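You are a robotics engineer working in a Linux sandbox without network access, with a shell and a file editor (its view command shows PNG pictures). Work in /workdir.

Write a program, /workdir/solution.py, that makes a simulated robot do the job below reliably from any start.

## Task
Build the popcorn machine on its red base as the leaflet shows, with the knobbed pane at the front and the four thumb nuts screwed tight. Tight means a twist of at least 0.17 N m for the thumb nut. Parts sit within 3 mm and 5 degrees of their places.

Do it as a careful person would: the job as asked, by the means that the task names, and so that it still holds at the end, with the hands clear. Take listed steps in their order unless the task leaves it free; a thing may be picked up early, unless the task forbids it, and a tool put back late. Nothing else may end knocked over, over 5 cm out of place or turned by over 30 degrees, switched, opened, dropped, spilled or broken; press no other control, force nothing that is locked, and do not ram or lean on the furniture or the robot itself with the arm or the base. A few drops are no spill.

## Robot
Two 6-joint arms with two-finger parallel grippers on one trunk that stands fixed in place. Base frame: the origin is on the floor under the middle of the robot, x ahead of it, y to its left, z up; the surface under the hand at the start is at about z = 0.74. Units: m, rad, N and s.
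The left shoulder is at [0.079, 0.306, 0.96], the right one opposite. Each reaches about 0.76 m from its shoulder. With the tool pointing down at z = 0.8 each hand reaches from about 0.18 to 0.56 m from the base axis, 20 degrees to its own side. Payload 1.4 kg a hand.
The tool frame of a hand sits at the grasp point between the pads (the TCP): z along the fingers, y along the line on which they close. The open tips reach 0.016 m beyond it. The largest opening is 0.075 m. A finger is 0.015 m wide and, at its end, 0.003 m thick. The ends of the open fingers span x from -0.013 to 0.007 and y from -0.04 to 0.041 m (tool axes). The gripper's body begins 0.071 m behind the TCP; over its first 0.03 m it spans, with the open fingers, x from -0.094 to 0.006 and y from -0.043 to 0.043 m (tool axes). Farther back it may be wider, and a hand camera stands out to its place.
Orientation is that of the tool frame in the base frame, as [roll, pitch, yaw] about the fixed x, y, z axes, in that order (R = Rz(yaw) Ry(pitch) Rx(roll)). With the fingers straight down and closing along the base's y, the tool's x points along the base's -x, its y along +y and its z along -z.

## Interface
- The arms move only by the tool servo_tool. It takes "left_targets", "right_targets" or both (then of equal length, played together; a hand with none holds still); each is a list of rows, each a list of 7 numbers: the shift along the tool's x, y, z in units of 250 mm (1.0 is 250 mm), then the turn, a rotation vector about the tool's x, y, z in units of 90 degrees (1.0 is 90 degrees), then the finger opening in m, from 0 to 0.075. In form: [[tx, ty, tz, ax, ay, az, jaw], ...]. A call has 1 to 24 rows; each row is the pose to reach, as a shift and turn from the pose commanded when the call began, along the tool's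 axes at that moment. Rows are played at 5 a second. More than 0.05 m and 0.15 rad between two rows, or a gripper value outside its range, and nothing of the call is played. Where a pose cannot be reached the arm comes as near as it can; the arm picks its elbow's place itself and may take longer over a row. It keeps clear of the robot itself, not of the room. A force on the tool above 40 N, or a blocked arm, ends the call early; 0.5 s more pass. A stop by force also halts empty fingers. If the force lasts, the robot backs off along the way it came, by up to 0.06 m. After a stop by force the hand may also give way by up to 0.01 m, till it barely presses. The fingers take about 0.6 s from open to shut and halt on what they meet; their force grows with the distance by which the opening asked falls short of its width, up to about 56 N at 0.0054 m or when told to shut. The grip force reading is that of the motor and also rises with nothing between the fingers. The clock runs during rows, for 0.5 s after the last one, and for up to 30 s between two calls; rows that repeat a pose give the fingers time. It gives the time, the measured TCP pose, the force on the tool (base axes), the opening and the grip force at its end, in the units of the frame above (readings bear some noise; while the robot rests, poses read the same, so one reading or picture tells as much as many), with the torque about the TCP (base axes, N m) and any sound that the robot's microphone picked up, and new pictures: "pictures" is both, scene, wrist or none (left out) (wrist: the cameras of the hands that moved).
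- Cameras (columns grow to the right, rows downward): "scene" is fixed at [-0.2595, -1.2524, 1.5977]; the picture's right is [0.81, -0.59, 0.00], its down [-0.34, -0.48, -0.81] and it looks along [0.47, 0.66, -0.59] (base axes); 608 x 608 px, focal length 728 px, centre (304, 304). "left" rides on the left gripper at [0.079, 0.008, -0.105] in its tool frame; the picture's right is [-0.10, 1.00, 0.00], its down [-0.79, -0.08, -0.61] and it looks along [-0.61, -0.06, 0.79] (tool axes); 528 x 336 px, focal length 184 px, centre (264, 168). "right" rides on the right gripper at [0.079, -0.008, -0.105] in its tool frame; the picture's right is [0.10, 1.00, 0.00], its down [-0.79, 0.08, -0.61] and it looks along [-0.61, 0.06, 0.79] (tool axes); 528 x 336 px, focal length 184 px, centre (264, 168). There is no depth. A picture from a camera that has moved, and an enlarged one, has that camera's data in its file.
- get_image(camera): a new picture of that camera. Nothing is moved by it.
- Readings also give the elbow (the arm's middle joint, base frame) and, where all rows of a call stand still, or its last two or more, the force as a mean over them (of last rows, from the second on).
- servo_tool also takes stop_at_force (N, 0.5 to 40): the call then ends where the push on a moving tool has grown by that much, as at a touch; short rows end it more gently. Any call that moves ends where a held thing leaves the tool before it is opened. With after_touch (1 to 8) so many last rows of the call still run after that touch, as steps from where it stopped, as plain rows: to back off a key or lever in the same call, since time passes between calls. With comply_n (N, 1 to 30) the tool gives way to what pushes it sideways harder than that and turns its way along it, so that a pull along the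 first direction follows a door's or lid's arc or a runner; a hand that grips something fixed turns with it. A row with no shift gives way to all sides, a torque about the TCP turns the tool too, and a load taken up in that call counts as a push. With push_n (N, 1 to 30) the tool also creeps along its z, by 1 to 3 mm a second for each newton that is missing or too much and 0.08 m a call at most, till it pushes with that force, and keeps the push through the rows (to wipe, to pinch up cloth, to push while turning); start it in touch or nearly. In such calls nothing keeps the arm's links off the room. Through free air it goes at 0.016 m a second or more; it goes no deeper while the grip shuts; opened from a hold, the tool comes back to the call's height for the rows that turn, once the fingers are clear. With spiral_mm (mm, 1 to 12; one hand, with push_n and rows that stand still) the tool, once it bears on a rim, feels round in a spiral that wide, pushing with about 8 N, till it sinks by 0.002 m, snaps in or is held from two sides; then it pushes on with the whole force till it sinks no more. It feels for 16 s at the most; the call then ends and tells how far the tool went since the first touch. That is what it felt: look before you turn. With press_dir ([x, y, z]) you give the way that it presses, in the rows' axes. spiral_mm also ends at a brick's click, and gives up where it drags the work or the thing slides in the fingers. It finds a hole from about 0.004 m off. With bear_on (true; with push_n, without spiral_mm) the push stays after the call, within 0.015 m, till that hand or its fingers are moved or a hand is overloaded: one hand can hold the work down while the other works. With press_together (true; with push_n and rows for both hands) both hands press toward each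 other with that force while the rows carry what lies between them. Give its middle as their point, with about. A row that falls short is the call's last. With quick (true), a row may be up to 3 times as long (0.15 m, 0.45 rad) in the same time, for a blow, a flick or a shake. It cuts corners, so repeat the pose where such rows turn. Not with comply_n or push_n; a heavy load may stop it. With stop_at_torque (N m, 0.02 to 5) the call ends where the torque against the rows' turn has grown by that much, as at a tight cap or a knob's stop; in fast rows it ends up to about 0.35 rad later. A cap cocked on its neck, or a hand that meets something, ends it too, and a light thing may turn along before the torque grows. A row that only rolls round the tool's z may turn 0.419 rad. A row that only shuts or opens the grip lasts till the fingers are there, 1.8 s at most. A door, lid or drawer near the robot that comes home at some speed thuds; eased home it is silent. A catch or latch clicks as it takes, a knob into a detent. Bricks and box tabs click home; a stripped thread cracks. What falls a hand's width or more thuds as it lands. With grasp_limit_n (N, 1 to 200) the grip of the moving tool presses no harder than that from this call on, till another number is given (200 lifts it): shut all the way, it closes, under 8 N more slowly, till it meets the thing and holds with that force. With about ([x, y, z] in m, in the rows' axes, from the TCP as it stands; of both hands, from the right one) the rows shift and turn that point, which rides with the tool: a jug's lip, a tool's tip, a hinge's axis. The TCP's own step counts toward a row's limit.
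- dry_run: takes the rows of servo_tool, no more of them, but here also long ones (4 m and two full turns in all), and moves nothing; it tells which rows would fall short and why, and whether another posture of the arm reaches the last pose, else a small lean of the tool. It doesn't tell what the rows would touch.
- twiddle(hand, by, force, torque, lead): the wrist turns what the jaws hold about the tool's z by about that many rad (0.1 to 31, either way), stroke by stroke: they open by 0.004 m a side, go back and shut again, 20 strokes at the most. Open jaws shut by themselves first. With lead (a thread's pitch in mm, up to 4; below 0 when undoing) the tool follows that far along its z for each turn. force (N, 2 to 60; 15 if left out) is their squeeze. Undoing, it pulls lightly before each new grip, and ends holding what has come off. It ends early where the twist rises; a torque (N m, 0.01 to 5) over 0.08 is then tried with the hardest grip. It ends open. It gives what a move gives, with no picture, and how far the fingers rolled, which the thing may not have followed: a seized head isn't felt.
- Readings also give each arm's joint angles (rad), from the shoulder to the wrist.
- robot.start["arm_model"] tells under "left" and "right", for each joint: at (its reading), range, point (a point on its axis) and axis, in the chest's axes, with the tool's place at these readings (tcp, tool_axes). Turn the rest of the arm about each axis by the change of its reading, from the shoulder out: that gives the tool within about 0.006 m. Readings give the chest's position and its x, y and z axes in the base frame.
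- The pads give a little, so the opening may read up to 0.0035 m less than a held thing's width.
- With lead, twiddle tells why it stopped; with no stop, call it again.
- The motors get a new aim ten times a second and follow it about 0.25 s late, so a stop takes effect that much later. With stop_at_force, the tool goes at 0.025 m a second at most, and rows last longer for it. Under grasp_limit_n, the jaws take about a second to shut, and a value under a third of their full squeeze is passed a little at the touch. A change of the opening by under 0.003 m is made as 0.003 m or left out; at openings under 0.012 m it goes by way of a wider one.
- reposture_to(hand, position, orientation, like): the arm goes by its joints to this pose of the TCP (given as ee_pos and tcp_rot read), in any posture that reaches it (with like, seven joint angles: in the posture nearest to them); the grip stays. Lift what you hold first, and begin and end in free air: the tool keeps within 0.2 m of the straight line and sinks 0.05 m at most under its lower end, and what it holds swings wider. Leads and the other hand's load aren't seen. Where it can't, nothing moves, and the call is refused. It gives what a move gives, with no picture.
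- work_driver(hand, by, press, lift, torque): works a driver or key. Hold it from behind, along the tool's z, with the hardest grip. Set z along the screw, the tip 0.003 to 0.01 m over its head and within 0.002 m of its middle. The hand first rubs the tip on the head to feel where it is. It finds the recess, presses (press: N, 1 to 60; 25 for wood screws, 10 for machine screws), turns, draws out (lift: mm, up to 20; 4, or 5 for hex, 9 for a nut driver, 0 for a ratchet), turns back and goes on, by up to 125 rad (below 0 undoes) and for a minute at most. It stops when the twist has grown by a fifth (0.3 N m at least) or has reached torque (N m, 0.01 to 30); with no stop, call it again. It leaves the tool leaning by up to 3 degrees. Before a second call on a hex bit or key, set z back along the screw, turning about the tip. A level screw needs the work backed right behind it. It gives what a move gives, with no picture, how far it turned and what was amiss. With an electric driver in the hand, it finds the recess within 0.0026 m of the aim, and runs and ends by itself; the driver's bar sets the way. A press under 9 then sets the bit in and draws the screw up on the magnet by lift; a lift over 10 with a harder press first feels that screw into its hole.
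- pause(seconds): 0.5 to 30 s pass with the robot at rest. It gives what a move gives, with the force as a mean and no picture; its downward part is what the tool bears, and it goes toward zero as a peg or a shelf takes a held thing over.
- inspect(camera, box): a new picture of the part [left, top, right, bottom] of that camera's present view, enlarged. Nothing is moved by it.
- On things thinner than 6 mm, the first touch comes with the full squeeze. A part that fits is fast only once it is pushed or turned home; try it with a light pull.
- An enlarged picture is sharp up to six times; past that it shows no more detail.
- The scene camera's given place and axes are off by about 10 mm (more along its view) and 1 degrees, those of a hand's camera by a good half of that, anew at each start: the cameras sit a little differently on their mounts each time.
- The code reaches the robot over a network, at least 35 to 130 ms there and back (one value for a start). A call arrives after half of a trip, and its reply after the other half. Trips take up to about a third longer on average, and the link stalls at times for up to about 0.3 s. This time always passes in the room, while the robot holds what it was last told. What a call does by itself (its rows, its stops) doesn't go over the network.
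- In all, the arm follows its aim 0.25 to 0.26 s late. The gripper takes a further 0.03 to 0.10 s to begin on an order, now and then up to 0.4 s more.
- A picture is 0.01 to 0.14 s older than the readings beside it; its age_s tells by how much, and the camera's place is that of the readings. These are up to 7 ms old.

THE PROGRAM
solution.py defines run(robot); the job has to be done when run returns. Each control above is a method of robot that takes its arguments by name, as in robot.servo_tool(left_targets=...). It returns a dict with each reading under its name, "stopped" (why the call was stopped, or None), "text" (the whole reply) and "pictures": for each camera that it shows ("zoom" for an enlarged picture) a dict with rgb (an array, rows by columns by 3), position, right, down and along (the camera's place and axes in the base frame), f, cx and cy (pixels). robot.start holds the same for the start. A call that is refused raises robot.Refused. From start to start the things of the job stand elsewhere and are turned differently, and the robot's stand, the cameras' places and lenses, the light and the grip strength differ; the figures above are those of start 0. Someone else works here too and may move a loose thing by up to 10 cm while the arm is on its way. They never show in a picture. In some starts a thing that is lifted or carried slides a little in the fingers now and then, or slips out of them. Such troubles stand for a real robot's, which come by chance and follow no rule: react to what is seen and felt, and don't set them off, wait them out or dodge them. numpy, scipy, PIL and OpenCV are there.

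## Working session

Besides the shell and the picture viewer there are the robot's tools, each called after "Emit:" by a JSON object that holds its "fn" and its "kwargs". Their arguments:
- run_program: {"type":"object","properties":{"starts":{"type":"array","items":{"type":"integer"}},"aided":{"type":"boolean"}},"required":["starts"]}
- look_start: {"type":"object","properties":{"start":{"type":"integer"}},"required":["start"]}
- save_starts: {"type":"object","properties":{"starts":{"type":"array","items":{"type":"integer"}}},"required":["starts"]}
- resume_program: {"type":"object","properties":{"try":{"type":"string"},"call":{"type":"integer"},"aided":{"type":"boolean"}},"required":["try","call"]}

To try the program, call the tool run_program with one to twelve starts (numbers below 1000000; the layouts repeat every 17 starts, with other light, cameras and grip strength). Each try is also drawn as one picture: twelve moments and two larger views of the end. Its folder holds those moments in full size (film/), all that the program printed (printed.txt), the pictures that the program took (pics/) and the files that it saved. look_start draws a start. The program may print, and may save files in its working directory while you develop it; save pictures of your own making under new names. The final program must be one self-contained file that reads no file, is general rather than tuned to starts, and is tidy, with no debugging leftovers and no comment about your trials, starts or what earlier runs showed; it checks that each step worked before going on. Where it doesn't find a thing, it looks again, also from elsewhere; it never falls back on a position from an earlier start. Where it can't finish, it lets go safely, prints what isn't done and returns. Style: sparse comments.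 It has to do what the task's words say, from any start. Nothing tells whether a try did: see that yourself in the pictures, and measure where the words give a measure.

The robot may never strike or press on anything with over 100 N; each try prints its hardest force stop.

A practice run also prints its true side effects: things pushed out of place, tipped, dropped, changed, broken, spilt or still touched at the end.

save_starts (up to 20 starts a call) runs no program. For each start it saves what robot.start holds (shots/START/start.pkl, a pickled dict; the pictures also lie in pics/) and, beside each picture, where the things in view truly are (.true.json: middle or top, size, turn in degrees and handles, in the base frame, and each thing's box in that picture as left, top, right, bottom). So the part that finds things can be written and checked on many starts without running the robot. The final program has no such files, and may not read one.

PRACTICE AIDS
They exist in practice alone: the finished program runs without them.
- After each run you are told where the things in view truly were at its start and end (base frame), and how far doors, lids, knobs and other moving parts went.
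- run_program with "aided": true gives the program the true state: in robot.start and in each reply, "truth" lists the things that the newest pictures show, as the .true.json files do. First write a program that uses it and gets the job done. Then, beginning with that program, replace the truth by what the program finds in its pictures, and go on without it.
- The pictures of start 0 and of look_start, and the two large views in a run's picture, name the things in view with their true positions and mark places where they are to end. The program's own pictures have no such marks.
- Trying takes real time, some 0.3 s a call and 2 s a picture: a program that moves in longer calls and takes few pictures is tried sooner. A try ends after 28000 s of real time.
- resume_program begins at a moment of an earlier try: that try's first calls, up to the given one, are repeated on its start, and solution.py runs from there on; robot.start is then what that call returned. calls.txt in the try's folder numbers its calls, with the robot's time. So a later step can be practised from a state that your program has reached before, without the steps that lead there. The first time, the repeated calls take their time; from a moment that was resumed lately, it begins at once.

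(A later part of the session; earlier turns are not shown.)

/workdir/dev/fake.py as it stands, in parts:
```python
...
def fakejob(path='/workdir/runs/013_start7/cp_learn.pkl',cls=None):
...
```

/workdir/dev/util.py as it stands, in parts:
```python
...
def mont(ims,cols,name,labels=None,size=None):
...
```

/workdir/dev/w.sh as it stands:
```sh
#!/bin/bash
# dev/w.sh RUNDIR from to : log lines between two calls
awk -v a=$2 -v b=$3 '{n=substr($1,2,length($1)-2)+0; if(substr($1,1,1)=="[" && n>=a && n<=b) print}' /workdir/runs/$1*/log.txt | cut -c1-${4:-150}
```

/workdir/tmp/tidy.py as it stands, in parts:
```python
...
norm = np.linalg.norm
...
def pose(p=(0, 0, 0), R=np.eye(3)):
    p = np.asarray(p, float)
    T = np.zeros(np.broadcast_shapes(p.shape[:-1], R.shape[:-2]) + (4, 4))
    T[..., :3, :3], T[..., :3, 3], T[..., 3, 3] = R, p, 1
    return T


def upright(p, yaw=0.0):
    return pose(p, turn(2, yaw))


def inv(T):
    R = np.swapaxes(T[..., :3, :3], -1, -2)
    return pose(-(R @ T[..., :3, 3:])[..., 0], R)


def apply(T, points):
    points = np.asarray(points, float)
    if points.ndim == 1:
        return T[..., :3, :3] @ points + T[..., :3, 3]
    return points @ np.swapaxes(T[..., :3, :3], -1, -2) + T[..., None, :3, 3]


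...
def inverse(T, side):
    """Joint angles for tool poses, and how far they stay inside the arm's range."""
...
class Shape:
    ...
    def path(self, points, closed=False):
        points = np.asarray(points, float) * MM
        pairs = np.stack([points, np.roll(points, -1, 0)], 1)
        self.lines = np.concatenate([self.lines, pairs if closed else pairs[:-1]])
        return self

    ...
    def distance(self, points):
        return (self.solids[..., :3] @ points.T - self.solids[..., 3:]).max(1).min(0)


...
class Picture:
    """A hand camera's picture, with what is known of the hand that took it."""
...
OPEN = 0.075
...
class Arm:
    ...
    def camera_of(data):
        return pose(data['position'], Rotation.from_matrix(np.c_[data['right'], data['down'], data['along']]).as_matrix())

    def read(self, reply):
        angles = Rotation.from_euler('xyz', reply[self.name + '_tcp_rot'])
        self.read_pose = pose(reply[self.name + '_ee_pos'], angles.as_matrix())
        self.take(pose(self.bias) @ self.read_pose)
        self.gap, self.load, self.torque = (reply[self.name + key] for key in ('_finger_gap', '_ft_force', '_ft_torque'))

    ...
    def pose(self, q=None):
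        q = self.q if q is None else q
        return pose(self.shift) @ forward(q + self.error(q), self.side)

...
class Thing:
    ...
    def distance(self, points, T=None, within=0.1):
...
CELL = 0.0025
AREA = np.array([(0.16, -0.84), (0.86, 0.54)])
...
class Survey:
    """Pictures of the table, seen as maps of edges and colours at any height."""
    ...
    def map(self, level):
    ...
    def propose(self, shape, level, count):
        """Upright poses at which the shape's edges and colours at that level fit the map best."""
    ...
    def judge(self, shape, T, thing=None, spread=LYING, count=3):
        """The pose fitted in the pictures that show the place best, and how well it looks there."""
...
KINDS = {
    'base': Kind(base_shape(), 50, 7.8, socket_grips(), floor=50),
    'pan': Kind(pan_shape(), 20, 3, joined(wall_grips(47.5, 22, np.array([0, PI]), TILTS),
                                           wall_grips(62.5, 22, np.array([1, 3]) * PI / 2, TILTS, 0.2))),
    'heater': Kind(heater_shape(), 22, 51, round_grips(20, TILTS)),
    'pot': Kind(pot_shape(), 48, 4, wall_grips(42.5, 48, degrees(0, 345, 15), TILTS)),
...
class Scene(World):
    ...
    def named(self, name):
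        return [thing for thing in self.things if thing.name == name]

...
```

View /workdir/runs/036_start66/film.png

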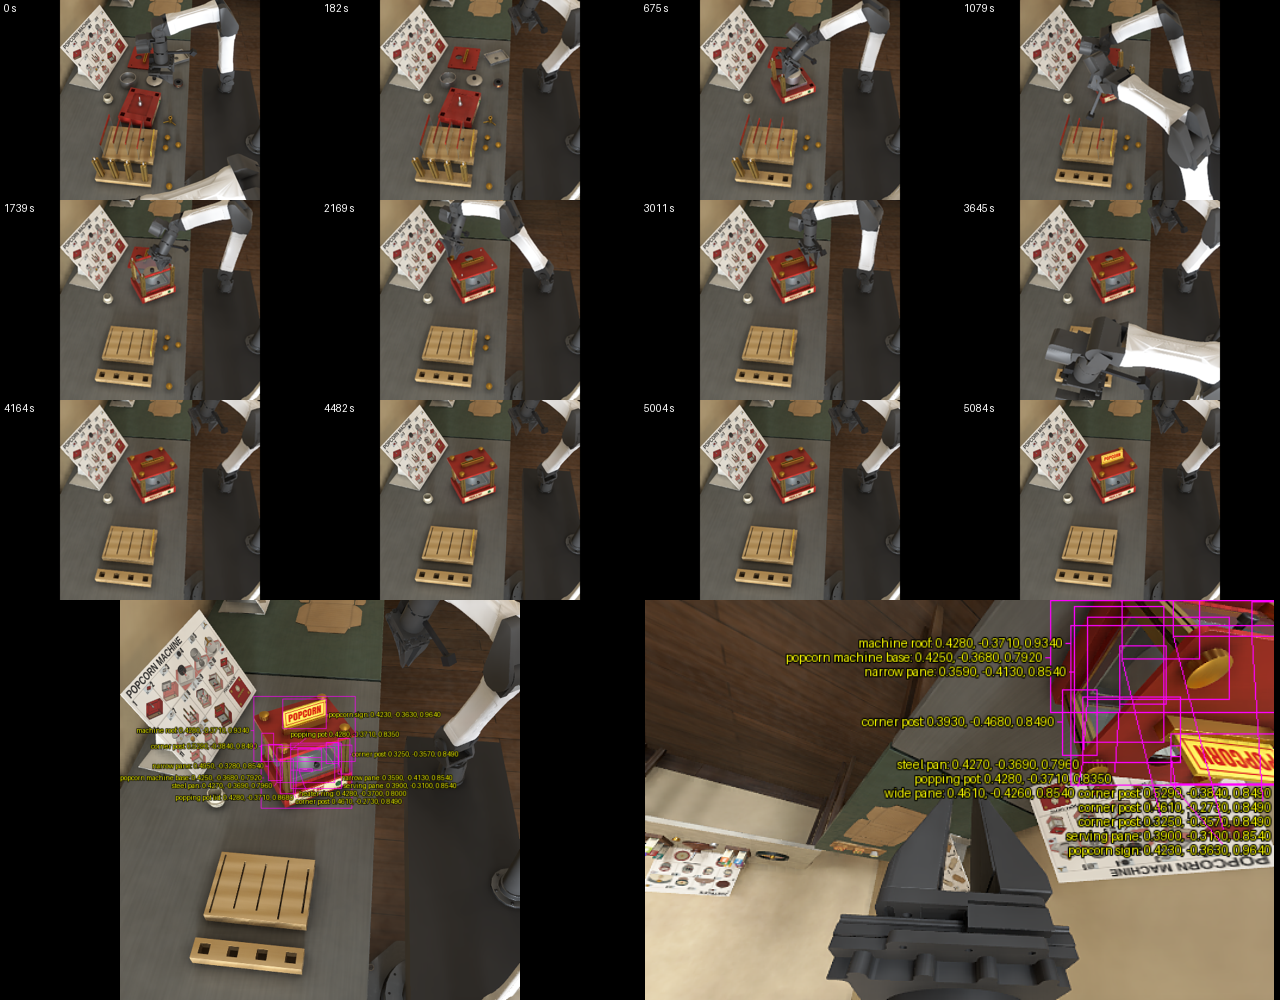

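```bash
cd /workdir && cat src/60_survey.py src/62_search.py; dev/w.sh 036_start66 0 130 220 | grep -v "^\[[0-9]*\]    fit" | head -40
```

```text
# ---------------------------------------------------------------- calibration

def whitener(covariance):
    return np.linalg.inv(np.linalg.cholesky(covariance))


def find_mount(pictures):
    """The camera's place on the hand, from pictures of the shut and the open fingers."""
    for picture in pictures:
        picture.T = picture.arm.given_mount
    views = [(finger_edges(picture.jaw), picture, ()) for picture in pictures]
    T, score = fit(views, np.eye(4), spread_of(7, 12), 70)[:2]
    return inv(T) @ pictures[0].T, score


def solve_arms(arms, mounts, sightings, base, table):
    """Joint errors and camera mounts that make all sightings of the base agree; gives its pose and the misfits."""
    terms = []
    for picture, T, information in sightings:
        J = jacobian(picture.q, picture.arm.side)
        J[:, :3] += np.cross(J[:, 3:], T[:3, 3] - picture.tool[:3, 3])
        covariance = 1.5 * np.linalg.inv(information + np.eye(6) * 1e4) + J.T @ J * 0.001 ** 2 + np.eye(6) * 0.0001 ** 2
        terms.append((inv(picture.T) @ T, whitener(covariance)))
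    seen, weights = map(np.array, zip(*terms))
    q = np.array([picture.q for picture, _, _ in sightings])
    owner = np.array([arms.index(picture.arm) for picture, _, _ in sightings])
    level = upright((*base[:2, 3], table + BASE_TOP), yaw_of(base))

    def misfits(x):
        out = np.zeros((len(q), 6))
        for k, (arm, own) in enumerate(zip(arms, x[6:].reshape(len(arms), -1))):
            arm.offset, arm.mount, arm.give = own[:6], nudge(arm.given_mount, own[6:12]), GIVE + own[12:18]
            arm.shift = own[18:] + (forward(arm.first, arm.side) - forward(arm.first + arm.offset, arm.side))[:3, 3]
            mine = owner == k
            if mine.any():
                out[mine] = diff(arm.pose(q[mine]) @ arm.mount @ seen[mine], nudge(level, x[:6]))
        return (weights @ out[..., None])[..., 0]

    def residuals(x):
        out = misfits(x)
        out = [(out / np.sqrt(1 + (out ** 2).sum(1, keepdims=True) / 40)).ravel(), x / spread]
        for arm in arms:
            if arm in mounts:
                out.append(diff(inv(arm.mount @ inv(mounts[arm])), np.eye(4)) / ([0.0006, 0.0003, 0.0008] + [0.005, 0.004, 0.006]))
        return np.concatenate(out)

    each = np.r_[12, 10, 10, 45, 30, 45, [6] * 3, [10] * 3, 500 * GIVE + 0.01, 5, 5, 3] * MM
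    spread = np.r_[0.1, 0.1, 0.002, 3e-4, 3e-4, 0.5, np.tile(each, len(arms))]
    x = least_squares(residuals, np.zeros(len(spread)), x_scale=spread, max_nfev=30).x
    return nudge(level, x[:6]), norm(misfits(x), axis=1)


# ---------------------------------------------------------------- finding things on the table

CELL = 0.0025
AREA = np.array([(0.16, -0.84), (0.86, 0.54)])
LYING = spread_of((10, 10, 1.5), (6, 6, 150))
TUMBLED = spread_of((10, 10, 2), (80, 80, 200))
ROUGH = spread_of((20, 20, 15), (40, 40, 150))


def table_grey(pictures, table):
    points = grid(np.arange(0.3, 0.7, 0.01), np.arange(-0.6, 0.4, 0.01), [table]).T
    colours = np.concatenate([p.sample(p.project(points)[None])[0][p.shows(points, hand_screen(p))] for p in pictures])
    return np.median(colours[np.ptp(colours, axis=1) < 0.35 * colours.max(1)], 0)


class Survey:
    """Pictures of the table, seen as maps of edges and colours at any height."""

    def __init__(self, world, pictures):
        self.world, self.pictures, self.maps = world, pictures, {}
        for picture in pictures:
            picture.place()
        self.cells = np.stack(np.meshgrid(*(np.arange(*span, CELL) for span in AREA.T), indexing='ij'), -1)

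    def map(self, level):
        if level not in self.maps:
            points = np.dstack([self.cells, np.full(self.cells.shape[:2], self.world.table + level)])
            total, weights = np.zeros((*points.shape[:2], 2 + len(COLOURS))), 1e-6
            for picture in self.pictures:
                coarse = points[::4, ::4]
                seen = picture.shows(coarse.reshape(-1, 3), hand_screen(picture)).reshape(coarse.shape[:2])
                seen = cv2.resize(cv2.erode(np.uint8(seen), np.ones((2, 2))), points.shape[1::-1], interpolation=cv2.INTER_NEAREST)
                pixels = picture.project(points)
                weight = np.float32(seen / norm(points - picture.T[:3, 3], axis=-1) ** 4)[..., None]
                total = total + weight * np.dstack([edge_field(picture.sample(pixels), 1), colour_scores(picture, pixels)])
                weights = weights + weight
            self.maps[level] = np.float32(total / weights)
        return self.maps[level]

    def propose(self, shape, level, count):
        """Upright poses at which the shape's edges and colours at that level fit the map best."""
        lines = shape.lines[(abs(shape.lines[..., 2] - level) < 0.0035).all(1)]
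        lengths = norm(lines[:, 1] - lines[:, 0], axis=1)
        index = np.repeat(np.arange(len(lines)), 1 + (lengths / CELL).astype(int))
        share = (np.arange(len(index)) - np.searchsorted(index, index) + 0.5) / np.bincount(index)[index]
        points = lines[index, 0] + share[:, None] * (lines[index, 1] - lines[index, 0])
        spots = shape.spots[abs(shape.spots[:, 2] - level) < 0.022]
        radius = norm(np.r_[points, spots[:, :3]][:, :2], axis=1).max()
        half, layers = int(radius / CELL) + 2, self.map(level)
        best, best_yaw = np.full(layers.shape[:2], -1.0), np.zeros(layers.shape[:2])
        for yaw in np.arange(0, shape.period + 1e-6, min(0.2, 0.009 / radius)):
            R, kernel = turn(2, yaw), np.zeros((2 * half + 1, 2 * half + 1, layers.shape[2]), np.float32)
            along = unit(lines[index, 1] - lines[index, 0]) @ R.T
            i, j = (np.round((points @ R.T)[:, :2] / CELL).astype(int) + half).T
            np.add.at(kernel[..., :2], (i, j), doubled(along * (1, -1, 0)) * 2 / len(points))
            i, j = (np.round((spots[:, :3] @ R.T)[:, :2] / CELL).astype(int) + half).T
            np.add.at(kernel, (i, j, 2 + spots[:, 3].astype(int)), 1 / len(spots))
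            response = sum(cv2.filter2D(layers[..., k], -1, kernel[..., k], borderType=cv2.BORDER_CONSTANT)
                           for k in range(layers.shape[2]) if kernel[..., k].any())
            best_yaw[response > best] = yaw
            best = np.maximum(best, response)
        return [upright((*self.cells[i, j], self.world.table), best_yaw[i, j]) for j, i in peaks_of(best, count, 9)]

    def judge(self, shape, T, thing=None, spread=LYING, count=3):
        """The pose fitted in the pictures that show the place best, and how well it looks there."""
        points, ranked = apply(T, shape.hull[::max(1, len(shape.hull) // 40)]), []
        for picture in self.pictures:
            if picture.shows(points).mean() > 0.4:
                screens = hand_screen(picture) + self.world.screens(picture.arm, thing)
                ranked.append((picture.shows(points, screens).mean() ** 2 / norm(picture.T[:3, 3] - T[:3, 3]), picture, screens))
        results = []
        for worth, picture, screens in sorted(ranked, key=lambda item: -item[0])[:count]:
            view = (shape, picture, screens)
            fitted, score = fit([view], T, spread, 50 if spread is ROUGH else 12)[:2]
            results.append((score * colour_match(view, fitted), worth, fitted))
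        if not results:
            return 0.0, T
        score = np.average([r[0] for r in results], weights=[r[1] + 1e-6 for r in results])
        return score, max(results, key=lambda r: r[0] * r[1])[2]

    def find(self, kind, spread=LYING, thing=None, fall=None, hints=(), avoid=()):
        """The likeliest place where a thing of this kind stands, or lies after a fall, as (score, pose)."""
        found, rest = [], pose(kind.floor * Z) if fall is None else fall
        outline = Shape(2 * PI if abs(rest[2, 2]) < 0.9 else kind.shape.period).add(kind.shape, rest)
        long = fall is not None and kind.level > 0.1
        turns = 1 if outline.period < 2 * PI else 2 if long or fall is None else 6
        for T in [*hints, *self.propose(outline, kind.level if fall is None else outline.hull[:, 2].max() - 0.003, 30)]:
            middle = apply(T, [(0, 0, 0.008 + 0.02 * long)])
            if len(found) < 5 * turns and all(other.distance(middle)[0] > 0.004 for other in (*self.world.things, *avoid) if other is not thing):
                found += [self.judge(kind.shape, T @ upright((0, 0, 0), 2 * PI * k / turns) @ rest, thing, spread) for k in range(turns)]
        return max(found, key=lambda r: r[0], default=(0.0, np.eye(4)))

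    def locate(self, thing, avoid=()):
        """Where and how a thing most likely is, as (score, pose)."""
        found = [self.find(thing.kind, thing=thing, avoid=avoid)]
        hints = upright((*found[0][1][:2, 3], self.world.table), np.array([0, PI / 6])) if thing.kind.level < 0.1 else ()
        found += [self.find(thing.kind, TUMBLED, thing, fall, hints, avoid) for fall in thing.kind.falls]
        log('locate', thing.name, [(round(score, 2), diff(T, thing.pose())[:3] * 1000) for score, T in found])
        # A nut that is upside down shows all the edges of an upright one, and more.
        score, T = max(found, key=lambda r: r[0] * (1.2 if r[1][2, 2] < -0.9 else 1))
        if thing.name == 'post' and T[2, 2] < 0.5:
            stud, ends = stud_shape(z=15.4, h=17), (T, T @ about(thing.kind.level / 2 * Z, PI * X))
            T = max(ends, key=lambda end: self.judge(stud, end @ pose(thing.kind.level * Z), thing, spread_of(1.5, 10))[0])
        return score, T
[0] START 17:19:24
[122] leaflet [ 652.5 -538.8  737.9] 4481 0.10382899911268838
[122] CHECKPOINT learn time 151
[122] STEP 0 ('pan',) wall 302 cpu 45 sim 151
[122] direct pan 1.18
```

```bash
cd /workdir && cat src/30_vision.py; grep -n "def cup_shape" -A12 src/20_shapes.py; ls runs/036_start66/pics | head -12; head -c 600 runs/036_start66/calls.txt
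```

```text
# ---------------------------------------------------------------- pictures

def spread_of(shift, angle):
    """The covariance of a pose, from how far it may be shifted (mm) and turned (mrad) along each axis."""
    return np.diag(np.r_[np.ones(3) * shift, np.ones(3) * angle] * MM) ** 2


def unhidden(points, eye, screens):
    seen = np.ones(len(points), bool)
    for shape, T, grow in screens:
        back = inv(T)
        seen[seen] = ~shape.hides(apply(back, points[seen]), apply(back, eye), grow)
    return seen


def hand_screen(picture, grow=0.003):
    return [(hand_solids(picture.jaw), picture.tool, grow)]


class Picture:
    """A hand camera's picture, with what is known of the hand that took it."""

    def __init__(self, data, arm):
        self.rgb, self.f, self.arm = data['rgb'], data['f'], arm
        self.centre = np.array([data['cx'], data['cy']]) - 0.5
        self.size = np.array(self.rgb.shape[1::-1])
        self.q, self.jaw = arm.q.copy(), arm.gap
        self.smooth = cv2.GaussianBlur(self.rgb.astype(np.float32), (0, 0), 0.7)
        self.place()

    def place(self):
        self.tool = self.arm.pose(self.q)
        self.T = self.tool @ self.arm.mount

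    def project(self, points):
        local = apply(inv(self.T), points)
        return self.centre + self.f * local[..., :2] / np.maximum(local[..., 2:], MM)

    def shows(self, points, screens=()):
        pixels = self.project(points)
        seen = (pixels > 3).all(1) & (pixels < self.size - 4).all(1)
        seen[seen] = unhidden(points[seen], self.T[:3, 3], screens)
        return seen

    def sample(self, pixels):
        pixels = pixels.astype(np.float32)
        return cv2.remap(self.smooth, pixels[..., 0], pixels[..., 1], cv2.INTER_LINEAR, borderMode=cv2.BORDER_REPLICATE)


def edge_points(shape, T, picture, screens, spacing=5):
    """Visible points on the shape's edges: places, pixels and the edges' normals in the picture."""
    ends = apply(T, shape.segments(apply(inv(T), picture.T[:3, 3])))
    pixels = picture.project(ends)
    along = pixels[:, 1] - pixels[:, 0]
    ahead = (apply(inv(picture.T), ends)[..., 2] > 0.01).all(1)
    counts = np.minimum(norm(along, axis=1), 3000) * ahead / spacing
    total = np.r_[0, np.cumsum(counts)]
    marks = np.arange(0.5, total[-1])
    index = np.searchsorted(total, marks) - 1
    share = ((marks - total[index]) / counts[index])[:, None]
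    points = ends[index, 0] + share * (ends[index, 1] - ends[index, 0])
    seen = picture.shows(points, [(shape, T, -0.12 * MM), *screens])
    along = unit(along[index[seen]])
    return points[seen], picture.project(points[seen]), np.c_[-along[:, 1], along[:, 0]]


def edge_candidates(picture, pixels, normals, reach):
    """Offsets and strengths of the picture's edges across each model edge."""
    steps = np.arange(-reach - 1, reach + 2)
    across = pixels[:, None] + steps[:, None] * normals[:, None]
    along = np.c_[normals[:, 1], -normals[:, 0]][:, None]
    left, middle, right = (picture.sample(across + k * along) for k in (-1.5, 0, 1.5))
    profile = (left + middle + right) / 3
    slope = norm(profile[:, 2:] - profile[:, :-2], axis=2) / 2
    askew = (norm(right - left, axis=2)[:, 2:-2] / 3 / (slope[:, 1:-1] + 1)) ** 2
    before, here, after = slope[:, :-2], slope[:, 1:-1], slope[:, 2:]
    peaks = np.where((here > before) & (here >= after), here, 0)
    offsets = steps[2:-2] + 0.5 * (before - after) / np.minimum(before + after - 2 * here, -1e-6)
    best = np.argsort(-peaks, 1)[:, :6]
    peaks, offsets, askew = (np.take_along_axis(a, best, 1) for a in (peaks, offsets, askew))
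    return offsets.clip(-reach, reach), peaks ** 2 / (peaks ** 2 + 20) * (1 + peaks / 100) / (1 + 4 * askew)


def edge_jacobian(picture, T, points, normals):
    local = apply(inv(picture.T), points)
    depth = local[:, 2:]
    rate = np.c_[normals, -(normals * local[:, :2]).sum(1, keepdims=True) / depth] * picture.f / depth @ picture.T[:3, :3].T
    return np.c_[rate, np.cross(points - T[:3, 3], rate)]


def soft_match(misses, strengths, sigma):
    weights = strengths * np.exp(-0.5 * (misses / sigma) ** 2)
    total = weights.sum(1)
    return (weights * misses).sum(1) / (total + 1e-9), total / (total + 0.25) / (4 * max(sigma, 0.7) ** 2)


def refine(views, T, prior, spread, reaches=(12, 5, 3)):
    """Fit a pose to the edges in views of (shape, picture, screens); gives pose, score and the edges' normal equations."""
    stiffness = np.linalg.inv(spread)
    for reach in reaches:
        found = []
        for shape, picture, screens in views:
            points, pixels, normals = edge_points(shape, T, picture, screens)
            if len(points):
                found.append((edge_jacobian(picture, T, points, normals), *edge_candidates(picture, pixels, normals, reach + 2)))
        if not found:
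            return T, 0.0, np.zeros((6, 6)), np.zeros(6)
        J, offsets, strengths = map(np.concatenate, zip(*found))
        step, home = np.zeros(6), diff(prior, T)
        for sigma in np.geomspace(reach / 2, max(reach / 6, 0.6), 8):
            miss, weight = soft_match(offsets - (J @ step)[:, None], strengths, sigma)
            weight *= min(1, 80 / len(weight))
            information = J.T @ (J * weight[:, None])
            step += np.linalg.solve(information + stiffness, J.T @ (weight * miss) + stiffness @ (home - step))
        T = nudge(T, step)
    hits = (strengths.clip(0, 1) * np.exp(-0.5 * ((offsets - (J @ step)[:, None]) / 0.8) ** 2)).max(1)
    # Each degree of freedom counts alike in the score, however few edges pin it down.
    share = np.linalg.det(np.linalg.solve(J.T @ J + 2 * stiffness, J.T @ (J * hits[:, None]) + 2 * stiffness * hits.mean()))
    return T, abs(share) ** (1 / 6) * len(hits) / (len(hits) + 5), information, stiffness @ diff(T, prior)


def edge_field(image, blur):
    """Edge directions as doubled angles, nearly free of contrast."""
    gx, gy = cv2.Sobel(image, -1, 1, 0) / 8, cv2.Sobel(image, -1, 0, 1) / 8
    xx, xy, yy = (gx * gx).sum(2), (gx * gy).sum(2), (gy * gy).sum(2)
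    return cv2.GaussianBlur(np.dstack([xx - yy, 2 * xy]) / (xx + yy + 60)[..., None], (0, 0), blur)


def doubled(normals):
    return np.c_[normals[:, 0] ** 2 - normals[:, 1] ** 2, 2 * normals[:, 0] * normals[:, 1]].astype(np.float32)


def peaks_of(response, count, window):
    response = response.astype(np.float32)
    rows, columns = np.nonzero(response == cv2.dilate(response, np.ones((window, window))))
    best = np.argsort(-response[rows, columns])[:count]
    return np.c_[columns[best], rows[best]]


def shifted(view, T, spread, reach, count=3):
    """Poses near T at which the shape's edges, slid across the picture, fit best."""
    shape, picture, screens = view
    points, pixels, normals = edge_points(shape, T, picture, screens)
    if len(points) < 8:
        return []
    field = np.pad(edge_field(picture.smooth, 2), ((reach, reach), (reach, reach), (0, 0)))
    side = 2 * reach + 1
    response = sum(field[v:v + side, u:u + side] @ n for (u, v), n in zip(pixels.round().astype(int), doubled(normals)))
    J = edge_jacobian(picture, T, points, normals)
    solve = np.linalg.solve(J.T @ J / len(J) + 4 * np.linalg.inv(spread), J.T @ normals / len(J))
    return [nudge(T, solve @ (peak - reach)) for peak in peaks_of(response, count, 7)]


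def merit(result, prior, spread):
    step = diff(result[0], prior)
    return result[1] - 0.004 * step @ np.linalg.solve(spread, step)


def fit(views, prior, spread, reach=40):
    starts = shifted(views[0], prior, spread, reach) + [prior]
    return max((refine(views, T, prior, spread) for T in starts), key=lambda result: merit(result, prior, spread))


def colour_scores(picture, pixels):
    """How much the pixels look like each of COLOURS, judged against the table's grey."""
    r, g, b = np.moveaxis(np.log(picture.sample(pixels) / picture.arm.grey + 0.03), -1, 0)

    def over(value, width=0.07):
        return 0.5 + 0.5 * np.tanh(value / width / 2)

    plain = over(0.3 - abs(r - g)) * over(0.38 - abs(g - b))
    return np.stack([over(r - g - 0.6), over(g - b - 0.5) * over(0.65 - r + g), over(-0.3 - np.maximum(r, g)),
                     over(g - 0.1) * over(0.3 - r + g) * over(0.6 - g + b), plain], -1)


def colour_match(view, T):
    shape, picture, screens = view
    points = apply(T, shape.spots[:, :3])
    seen = picture.shows(points, [(shape, T, -2.2 * MM), *screens])
    if not seen.any():
        return 0.5
    scores = colour_scores(picture, picture.project(points[seen])[None])[0]
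    kinds = shape.spots[seen, 3].astype(int)
    return np.mean([scores[kinds == kind, kind].mean() for kind in set(kinds)])


210:def cup_shape(d=40.5, h=42, inner=36, flange=53.2, f0=18.3, f1=21):
211-    shape = Shape().cone(d - 1, f1, d, h).ring(d, h).ring(inner, h).cone(flange, f0, flange, f1).ring(flange, f0).ring(flange, f1)
212-    return shape.drum(d - 3, 0, d - 1, f0).paint('cream', circle(38, h)).paint('cream', circle(d, 32))
213-
214-
215-def pane_rack(a=165, b=232, h=27, y=97):
216-    return Shape(2 * PI).box(a, b, 0, h, (0, y))
217-
218-
219-def post_rack(a=44, b=230, h=26, y=0):
220-    return Shape(PI).box(a, b, 0, h, (0, y))
221-
222-
000_left.json
000_left.png
000_right.json
000_right.png
000_scene.json
000_scene.png
008_zoom.json
008_zoom.png
009_zoom.json
009_zoom.png
013_zoom.json
013_zoom.png
1 0.8 s reposture_to
2 3.6 s servo_tool
3 4.5 s reposture_to
4 7.3 s servo_tool
5 8.2 s reposture_to
6 11.2 s servo_tool
7 11.3 s inspect
8 11.4 s inspect
9 12.3 s reposture_to
10 14.1 s servo_tool
11 14.2 s inspect
12 14.4 s inspect
13 15.2 s reposture_to
14 17.6 s servo_tool
15 17.8 s inspect
16 17.9 s inspect
17 18.8 s reposture_to
18 20.6 s servo_tool
19 20.7 s inspect
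20 20.8 s inspect
21 21.7 s reposture_to
22 24.1 s servo_tool
23 24.2 s inspect
24 26.6 s servo_tool
25 26.8 s inspect
26 30.9 s servo_tool
27 31.7 s reposture_to
28 33.7 s servo_tool
29 33.8 s inspect
30 34.0 s inspect
31 3
```

```bash
cd /workdir && cat runs/036_start66/pics/008_zoom.json | head -c 900; echo; ls runs/036_start66/pics | grep zoom.png | head -60 | tr '\n' ' '; ls runs/036_start66/pics | wc -l; cat dev/util.py; ls runs/036_start66/pics | grep -c true
```

```text
{"position": [0.2325, 0.2813, 1.0993], "right": [0.2313, 0.9729, 0.0072], "down": [0.7356, -0.1797, 0.653], "along": [0.6367, -0.1457, -0.7572], "f": 367.5, "cx": 485.8, "cy": 336.0, "age_s": 0.036}
008_zoom.png 009_zoom.png 013_zoom.png 014_zoom.png 017_zoom.png 018_zoom.png 022_zoom.png 023_zoom.png 026_zoom.png 029_zoom.png 034_zoom.png 035_zoom.png 038_zoom.png 040_zoom.png 043_zoom.png 044_zoom.png 048_zoom.png 049_zoom.png 052_zoom.png 053_zoom.png 057_zoom.png 058_zoom.png 061_zoom.png 064_zoom.png 070_zoom.png 073_zoom.png 077_zoom.png 080_zoom.png 084_zoom.png 089_zoom.png 092_zoom.png 096_zoom.png 099_zoom.png 1013_zoom.png 1014_zoom.png 1015_zoom.png 1016_zoom.png 1019_zoom.png 1020_zoom.png 1021_zoom.png 1022_zoom.png 1024_zoom.png 1025_zoom.png 1026_zoom.png 1027_zoom.png 1029_zoom.png 1030_zoom.png 1031_zoom.png 1032_zoom.png 1037_zoom.png 1038_zoom.png 1039_zoom.png 103_zoom.png 1040_zoom.png 1043_zoom.png 1044_zoom.png 1045_zoom.png 1046_zoom.png 1048_zoom.png 1049_zoom.png 1954
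import cv2,numpy as np,pickle,glob
def mont(ims,cols,name,labels=None,size=None):
    ims=[np.ascontiguousarray(i) for i in ims]
    if size: ims=[cv2.resize(i,size,interpolation=cv2.INTER_AREA) for i in ims]
    h=max(i.shape[0] for i in ims);w=max(i.shape[1] for i in ims)
    rows=(len(ims)+cols-1)//cols;M=np.zeros((rows*h,cols*w,3),np.uint8)
    for k,i in enumerate(ims):
        y,x=k//cols*h,k%cols*w;M[y:y+i.shape[0],x:x+i.shape[1]]=i
        if labels: cv2.putText(M,str(labels[k]),(x+4,y+16),0,0.5,(255,255,0),1,cv2.LINE_AA)
    cv2.imwrite('/workdir/tmp/'+name+'.png',M[:,:,::-1])
0
```

```bash
cd /workdir && cat > dev/sv.py <<'EOF'
# survey test set: load(run) -> job, sweep pictures
exec(open('/workdir/dev/fake.py').read())
import json,os,re
def raw(run):
    f='/workdir/tmp/sv_%s.pkl'%run
    if os.path.exists(f): return pickle.load(open(f,'rb'))
    d='/workdir/runs/%s/'%run;out=[];side='left';fingers=0
    files=sorted(glob.glob(d+'pics/*_zoom.png'),key=lambda f:int(os.path.basename(f).split('_')[0]))
    f0={s:json.load(open(d+'pics/000_%s.json'%s))['f'] for s in('left','right')}
    for p in files:
        j=json.load(open(p[:-4]+'.json'));j['rgb']=cv2.imread(p)[...,::-1].copy()
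        if j['f']/f0[side]>2.2:
            fingers+=1
            if fingers==2: side='right'
            if fingers==4: break
            continue
        out.append((side,j))
    os.system('cp %scp_learn.pkl /workdir/tmp/cp_%s.pkl'%(d,run));pickle.dump(out,open(f,'wb'));return out
def picture(job,side,j,jaw=OPEN):
    arm=getattr(job,side);arm.q=inverse(arm.camera_of(j)@inv(arm.given_mount),arm.side)[0];arm.gap=jaw;return Picture(j,arm)
def load(run):
    data=raw(run);job=fakejob('/workdir/tmp/cp_%s.pkl'%run);q=job.left.q,job.right.q
    pics=[picture(job,*d) for d in data];job.left.q,job.right.q=q
    return job,pics
RUNS=sorted({os.path.basename(d) for d in glob.glob('/workdir/runs/03[6-9]*') if os.path.exists(d+'/cp_learn.pkl')}|{f[16:-4] for f in glob.glob('/workdir/tmp/sv_*.pkl')})
EOF
cat > dev/t40.py <<'EOF'
exec(open('/workdir/dev/sv.py').read())
job,pics=load('036_start66');print(len(pics))
for t in job.things: print(t.name,t.pose()[:3,3])
mont([p.rgb[::-1,::-1] for p in pics],4,'x',range(len(pics)),(396,252))
for r in RUNS: raw(r)
EOF
python dev/t40.py
```

```text
20
base [ 0.47  -0.206  0.788]
pane rack [0.381 0.002 0.738]
sign [0.381 0.002 0.751]
knobbed pane [0.431 0.002 0.743]
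narrow pane [0.481 0.001 0.743]
narrow pane [0.531 0.    0.743]
wide pane [ 0.581 -0.     0.743]
post rack [0.479 0.161 0.737]
post [0.569 0.16  0.743]
post [0.509 0.161 0.743]
post [0.449 0.162 0.743]
post [0.389 0.162 0.743]
leaflet [ 0.653 -0.539  0.738]
roof [ 0.51  -0.615  0.74 ]
pan [ 0.313 -0.637  0.74 ]
pot [ 0.57  -0.391  0.738]
lid [ 0.427 -0.426  0.739]
heater [ 0.286 -0.41   0.739]
cup [0.185 0.489 0.738]
stirrer [ 0.312 -0.148  0.738]
nut [0.319 0.001 0.738]
nut [ 0.264 -0.019  0.738]
nut [0.291 0.173 0.738]
nut [ 0.318 -0.053  0.738]
```

View /workdir/tmp/x.png

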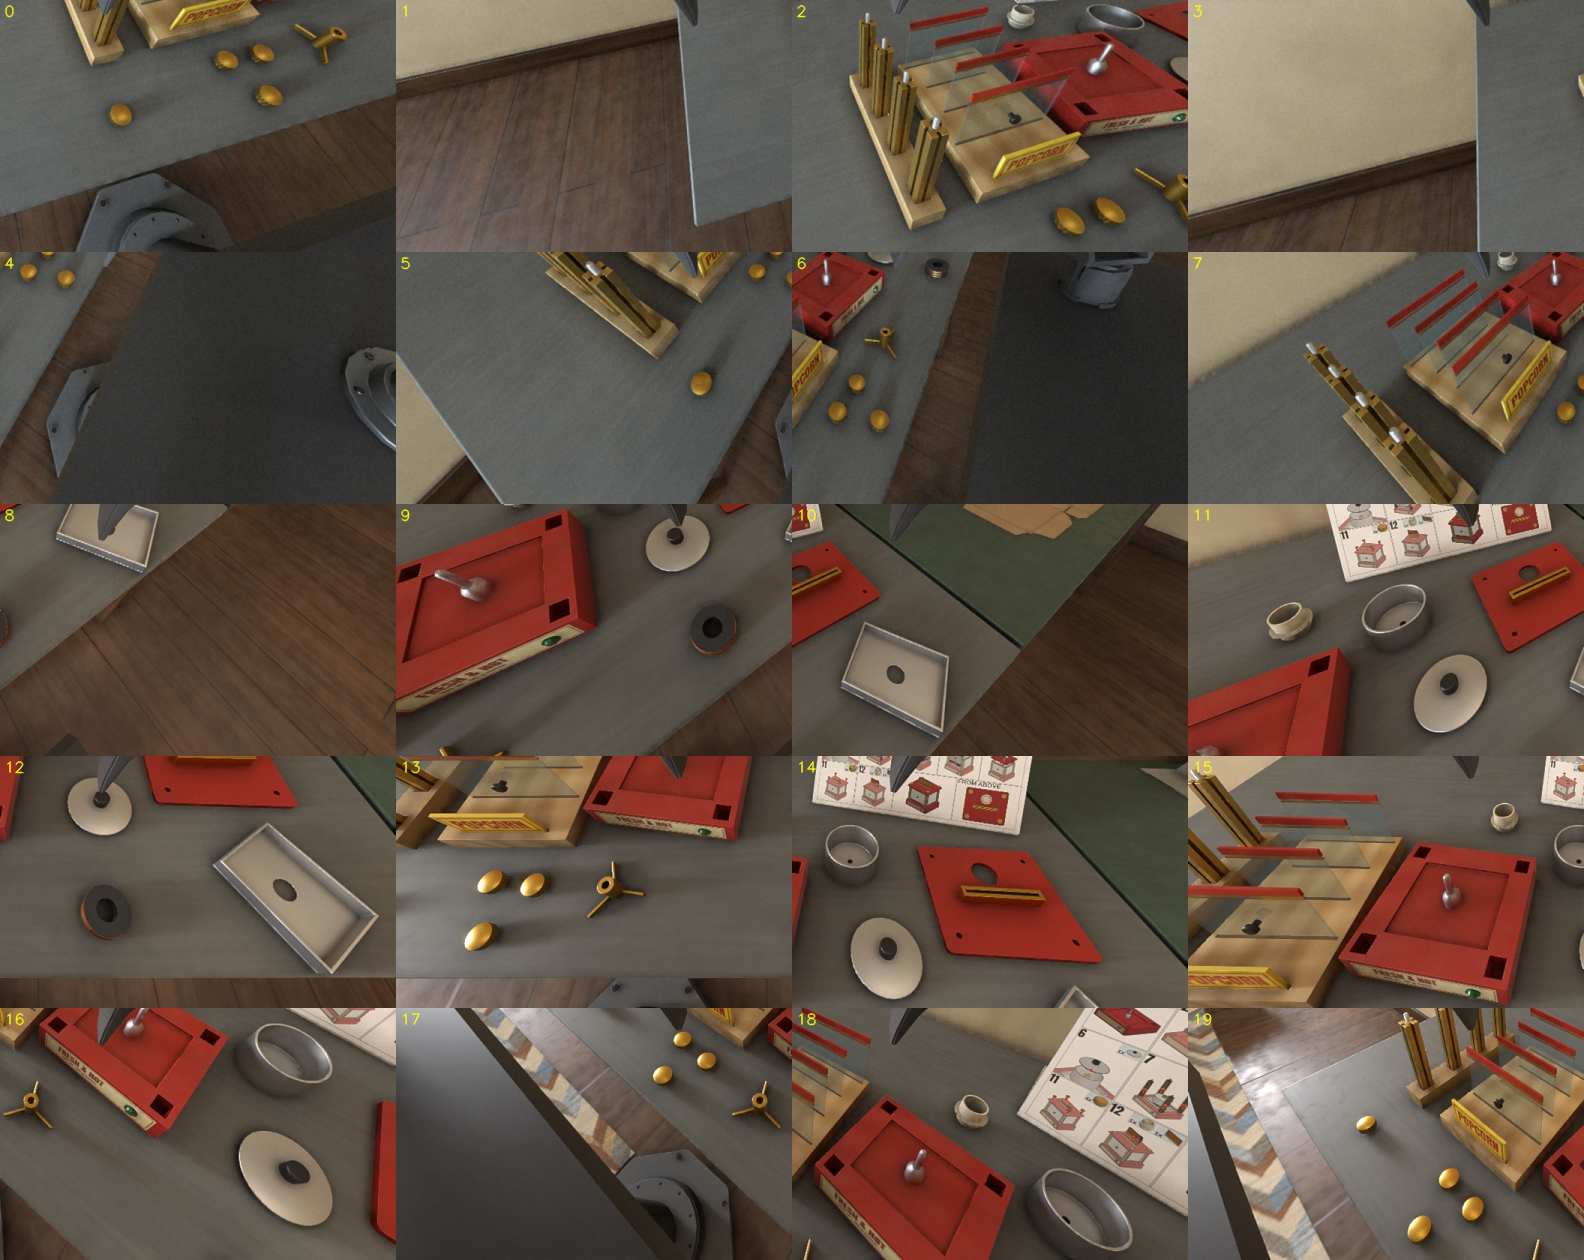

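```bash
cd /workdir && cat > dev/t41.py <<'EOF'
exec(open('/workdir/dev/sv.py').read())
job,pics=load('036_start66');sv=Survey(job,pics);cup=job.named('cup')[0];k=cup.kind
job.things=job.things[:job.things.index(cup)]
for T in sv.propose(k.shape,k.level,30):
    free=min(o.distance(apply(T,[(0,0,.008)]))[0] for o in job.things)
    s,F=sv.judge(k.shape,T);print(T[:2,3],round(free,3),round(s,2),F[:3,3])
L=sv.map(k.level);mont([np.uint8(L[::-1,::-1,5]*255)[...,None].repeat(3,2),np.uint8(norm(L[::-1,::-1,:2],axis=2)*255)[...,None].repeat(3,2)],2,'x',None,(828,420))
EOF
python dev/t41.py; grep -n "^COLOURS" src/*.py
```

```text
[ 0.653 -0.25 ] 0.0 0.59 [ 0.653 -0.251  0.738]
[0.215 0.405] 0.266 0.18 [0.219 0.406 0.738]
[ 0.815 -0.773] -0.008 0.3 [ 0.812 -0.775  0.738]
[ 0.415 -0.423] -0.0 0.09 [ 0.418 -0.44   0.738]
[ 0.815 -0.658] -0.008 0.26 [ 0.824 -0.667  0.738]
[ 0.788 -0.755] -0.008 0.32 [ 0.79  -0.753  0.738]
[ 0.785 -0.488] -0.008 0.29 [ 0.793 -0.476  0.738]
[ 0.79  -0.465] -0.008 0.32 [ 0.794 -0.476  0.738]
[0.185 0.457] 0.327 0.18 [0.182 0.447 0.738]
[0.185 0.34 ] 0.237 0.19 [0.183 0.343 0.738]
[ 0.79  -0.633] -0.008 0.3 [ 0.789 -0.634  0.738]
[ 0.838 -0.678] -0.008 0.33 [ 0.83  -0.666  0.737]
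[ 0.763 -0.675] -0.008 0.13 [ 0.755 -0.682  0.738]
[ 0.75 -0.72] -0.008 0.17 [ 0.744 -0.738  0.738]
[ 0.755 -0.485] -0.008 0.18 [ 0.755 -0.485  0.738]
[ 0.65  -0.578] 0.002 0.13 [ 0.668 -0.578  0.738]
[ 0.8  -0.41] -0.008 0.29 [ 0.805 -0.404  0.738]
[ 0.715 -0.51 ] -0.008 0.19 [ 0.706 -0.516  0.738]
[ 0.693 -0.343] -0.008 0.2 [ 0.715 -0.344  0.738]
[ 0.74  -0.763] -0.008 0.19 [ 0.737 -0.759  0.738]
[ 0.7   -0.545] -0.008 0.16 [ 0.701 -0.545  0.738]
[ 0.768 -0.398] -0.008 0.22 [ 0.799 -0.411  0.739]
[ 0.265 -0.618] 0.003 0.14 [ 0.26  -0.624  0.738]
[ 0.705 -0.6  ] -0.008 0.2 [ 0.703 -0.596  0.738]
[ 0.768 -0.603] -0.008 0.21 [ 0.772 -0.594  0.738]
[ 0.808 -0.373] -0.008 0.21 [ 0.836 -0.385  0.739]
[ 0.305 -0.61 ] 0.003 0.11 [ 0.304 -0.611  0.738]
[ 0.278 -0.638] 0.003 0.14 [ 0.271 -0.629  0.738]
[ 0.755 -0.783] -0.008 0.21 [ 0.763 -0.78   0.738]
[0.18 0.29] 0.212 0.15 [0.179 0.29  0.738]
src/20_shapes.py:102:COLOURS = ('red', 'gold', 'black', 'cream', 'steel')
```

```bash
cd /workdir && cat > dev/t42.py <<'EOF'
exec(open('/workdir/dev/sv.py').read())
ims=[]
for r in RUNS:
    job,pics=load(r);sv=Survey(job,pics);all_=job.things;L=job.named('leaflet')
    if r.endswith('66'): job.named('cup')[0].local=upright((.653,-.251,job.table))
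    out=[]
    loose=[t for t in all_ if t.name in('roof','pan','pot','lid','heater','cup','stirrer','nut')]
    for name in('roof','pan','pot','lid','heater','cup','stirrer','nut'):
        k=KINDS[name];mine=job.named(name);true=[0]*len(mine);fl=ft=0;rank=0
        others=[t for t in all_[:all_.index(mine[0])] if t.name!='leaflet']
        for i,T in enumerate(sv.propose(k.shape,k.level,14)):
            if min(o.distance(apply(T,[(0,0,.008)]))[0] for o in others)<=.004: continue
            job.things=others;s,F=sv.judge(k.shape,T@pose(k.floor*Z));job.things=all_
            d=[norm(F[:2,3]-t.pose()[:2,3]) for t in mine]
            if min(d)<.02: true[np.argmin(d)]=max(true[np.argmin(d)],s)
            elif L and L[0].distance(F[None,:3,3]+.008*Z)[0]<.004: fl=max(fl,s)
            else: ft=max(ft,s)
        out.append('%s %d/%d/%d'%(name[:3],min(true)*100,fl*100,ft*100))
    print(r[9:],L and L[0].pose()[:2,3],'cup',job.named('cup')[0].pose()[:2,3],' '.join(out),flush=True)
    M=sv.map(.008);im=np.uint8(M[...,5]*255)[...,None].repeat(3,2)
    for t in all_:
        if t.name in('leaflet','cup'):
            P=(apply(t.pose(),t.shape.hull)[:,:2]-AREA[0])/CELL;cv2.polylines(im,[cv2.convexHull(np.int32(P[:,::-1]))],True,(255,0,0),1)
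    ims.append(im[::-1,::-1])
mont(ims,3,'x',RUNS)
EOF
time python dev/t42.py
```

```text
39 [ 0.713 -0.436] cup [ 0.291 -0.041] roo 70/0/3 pan 81/29/28 pot 65/21/42 lid 74/10/15 hea 55/0/6 cup 72/30/22 sti 54/0/0 nut 50/0/0
42 [ 0.71  -0.492] cup [ 0.289 -0.202] roo 76/0/27 pan 74/36/19 pot 79/27/46 lid 77/0/16 hea 35/0/10 cup 78/30/25 sti 46/0/0 nut 53/0/0
48 [ 0.698 -0.49 ] cup [ 0.319 -0.224] roo 50/0/4 pan 71/27/17 pot 72/24/47 lid 69/0/11 hea 41/0/9 cup 70/28/27 sti 44/0/0 nut 49/0/0
50 [ 0.703 -0.309] cup [ 0.298 -0.002] roo 80/0/6 pan 73/34/28 pot 69/27/38 lid 70/0/12 hea 44/0/8 cup 67/19/33 sti 51/0/0 nut 55/0/3
55 [ 0.695 -0.531] cup [ 0.324 -0.174] roo 77/0/28 pan 81/34/32 pot 75/29/45 lid 76/13/13 hea 50/0/9 cup 73/31/27 sti 50/1/0 nut 49/0/0
57 [ 0.708 -0.431] cup [ 0.356 -0.111] roo 69/0/4 pan 72/30/26 pot 73/25/43 lid 71/11/16 hea 38/0/7 cup 67/29/26 sti 40/0/0 nut 54/0/0
60 [ 0.71  -0.529] cup [ 0.295 -0.16 ] roo 85/0/5 pan 73/34/24 pot 73/24/42 lid 76/13/16 hea 42/0/10 cup 72/28/27 sti 56/0/6 nut 54/0/0
61 [ 0.703 -0.463] cup [ 0.326 -0.15 ] roo 73/0/28 pan 65/27/20 pot 71/22/46 lid 73/5/14 hea 36/0/13 cup 75/28/27 sti 30/0/0 nut 52/0/0
64 [ 0.705 -0.45 ] cup [ 0.308 -0.067] roo 75/0/5 pan 84/34/28 pot 71/27/40 lid 78/12/14 hea 57/0/9 cup 70/26/27 sti 47/0/8 nut 58/0/0
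66 [ 0.653 -0.539] cup [ 0.653 -0.251] roo 23/0/6 pan 72/35/29 pot 77/29/49 lid 74/14/14 hea 49/8/10 cup 58/33/19 sti 47/1/0 nut 46/0/0
68 [ 0.645 -0.588] cup [ 0.241 -0.268] roo 69/0/9 pan 65/28/38 pot 69/30/50 lid 75/0/16 hea 50/0/12 cup 44/32/32 sti 56/0/1 nut 50/0/0
70 [ 0.655 -0.606] cup [ 0.285 -0.15 ] roo 81/0/14 pan 74/31/39 pot 80/28/45 lid 77/11/14 hea 45/10/9 cup 77/34/32 sti 57/0/2 nut 55/0/0
real	3m12.156s
user	3m14.485s
sys	0m1.247s
```

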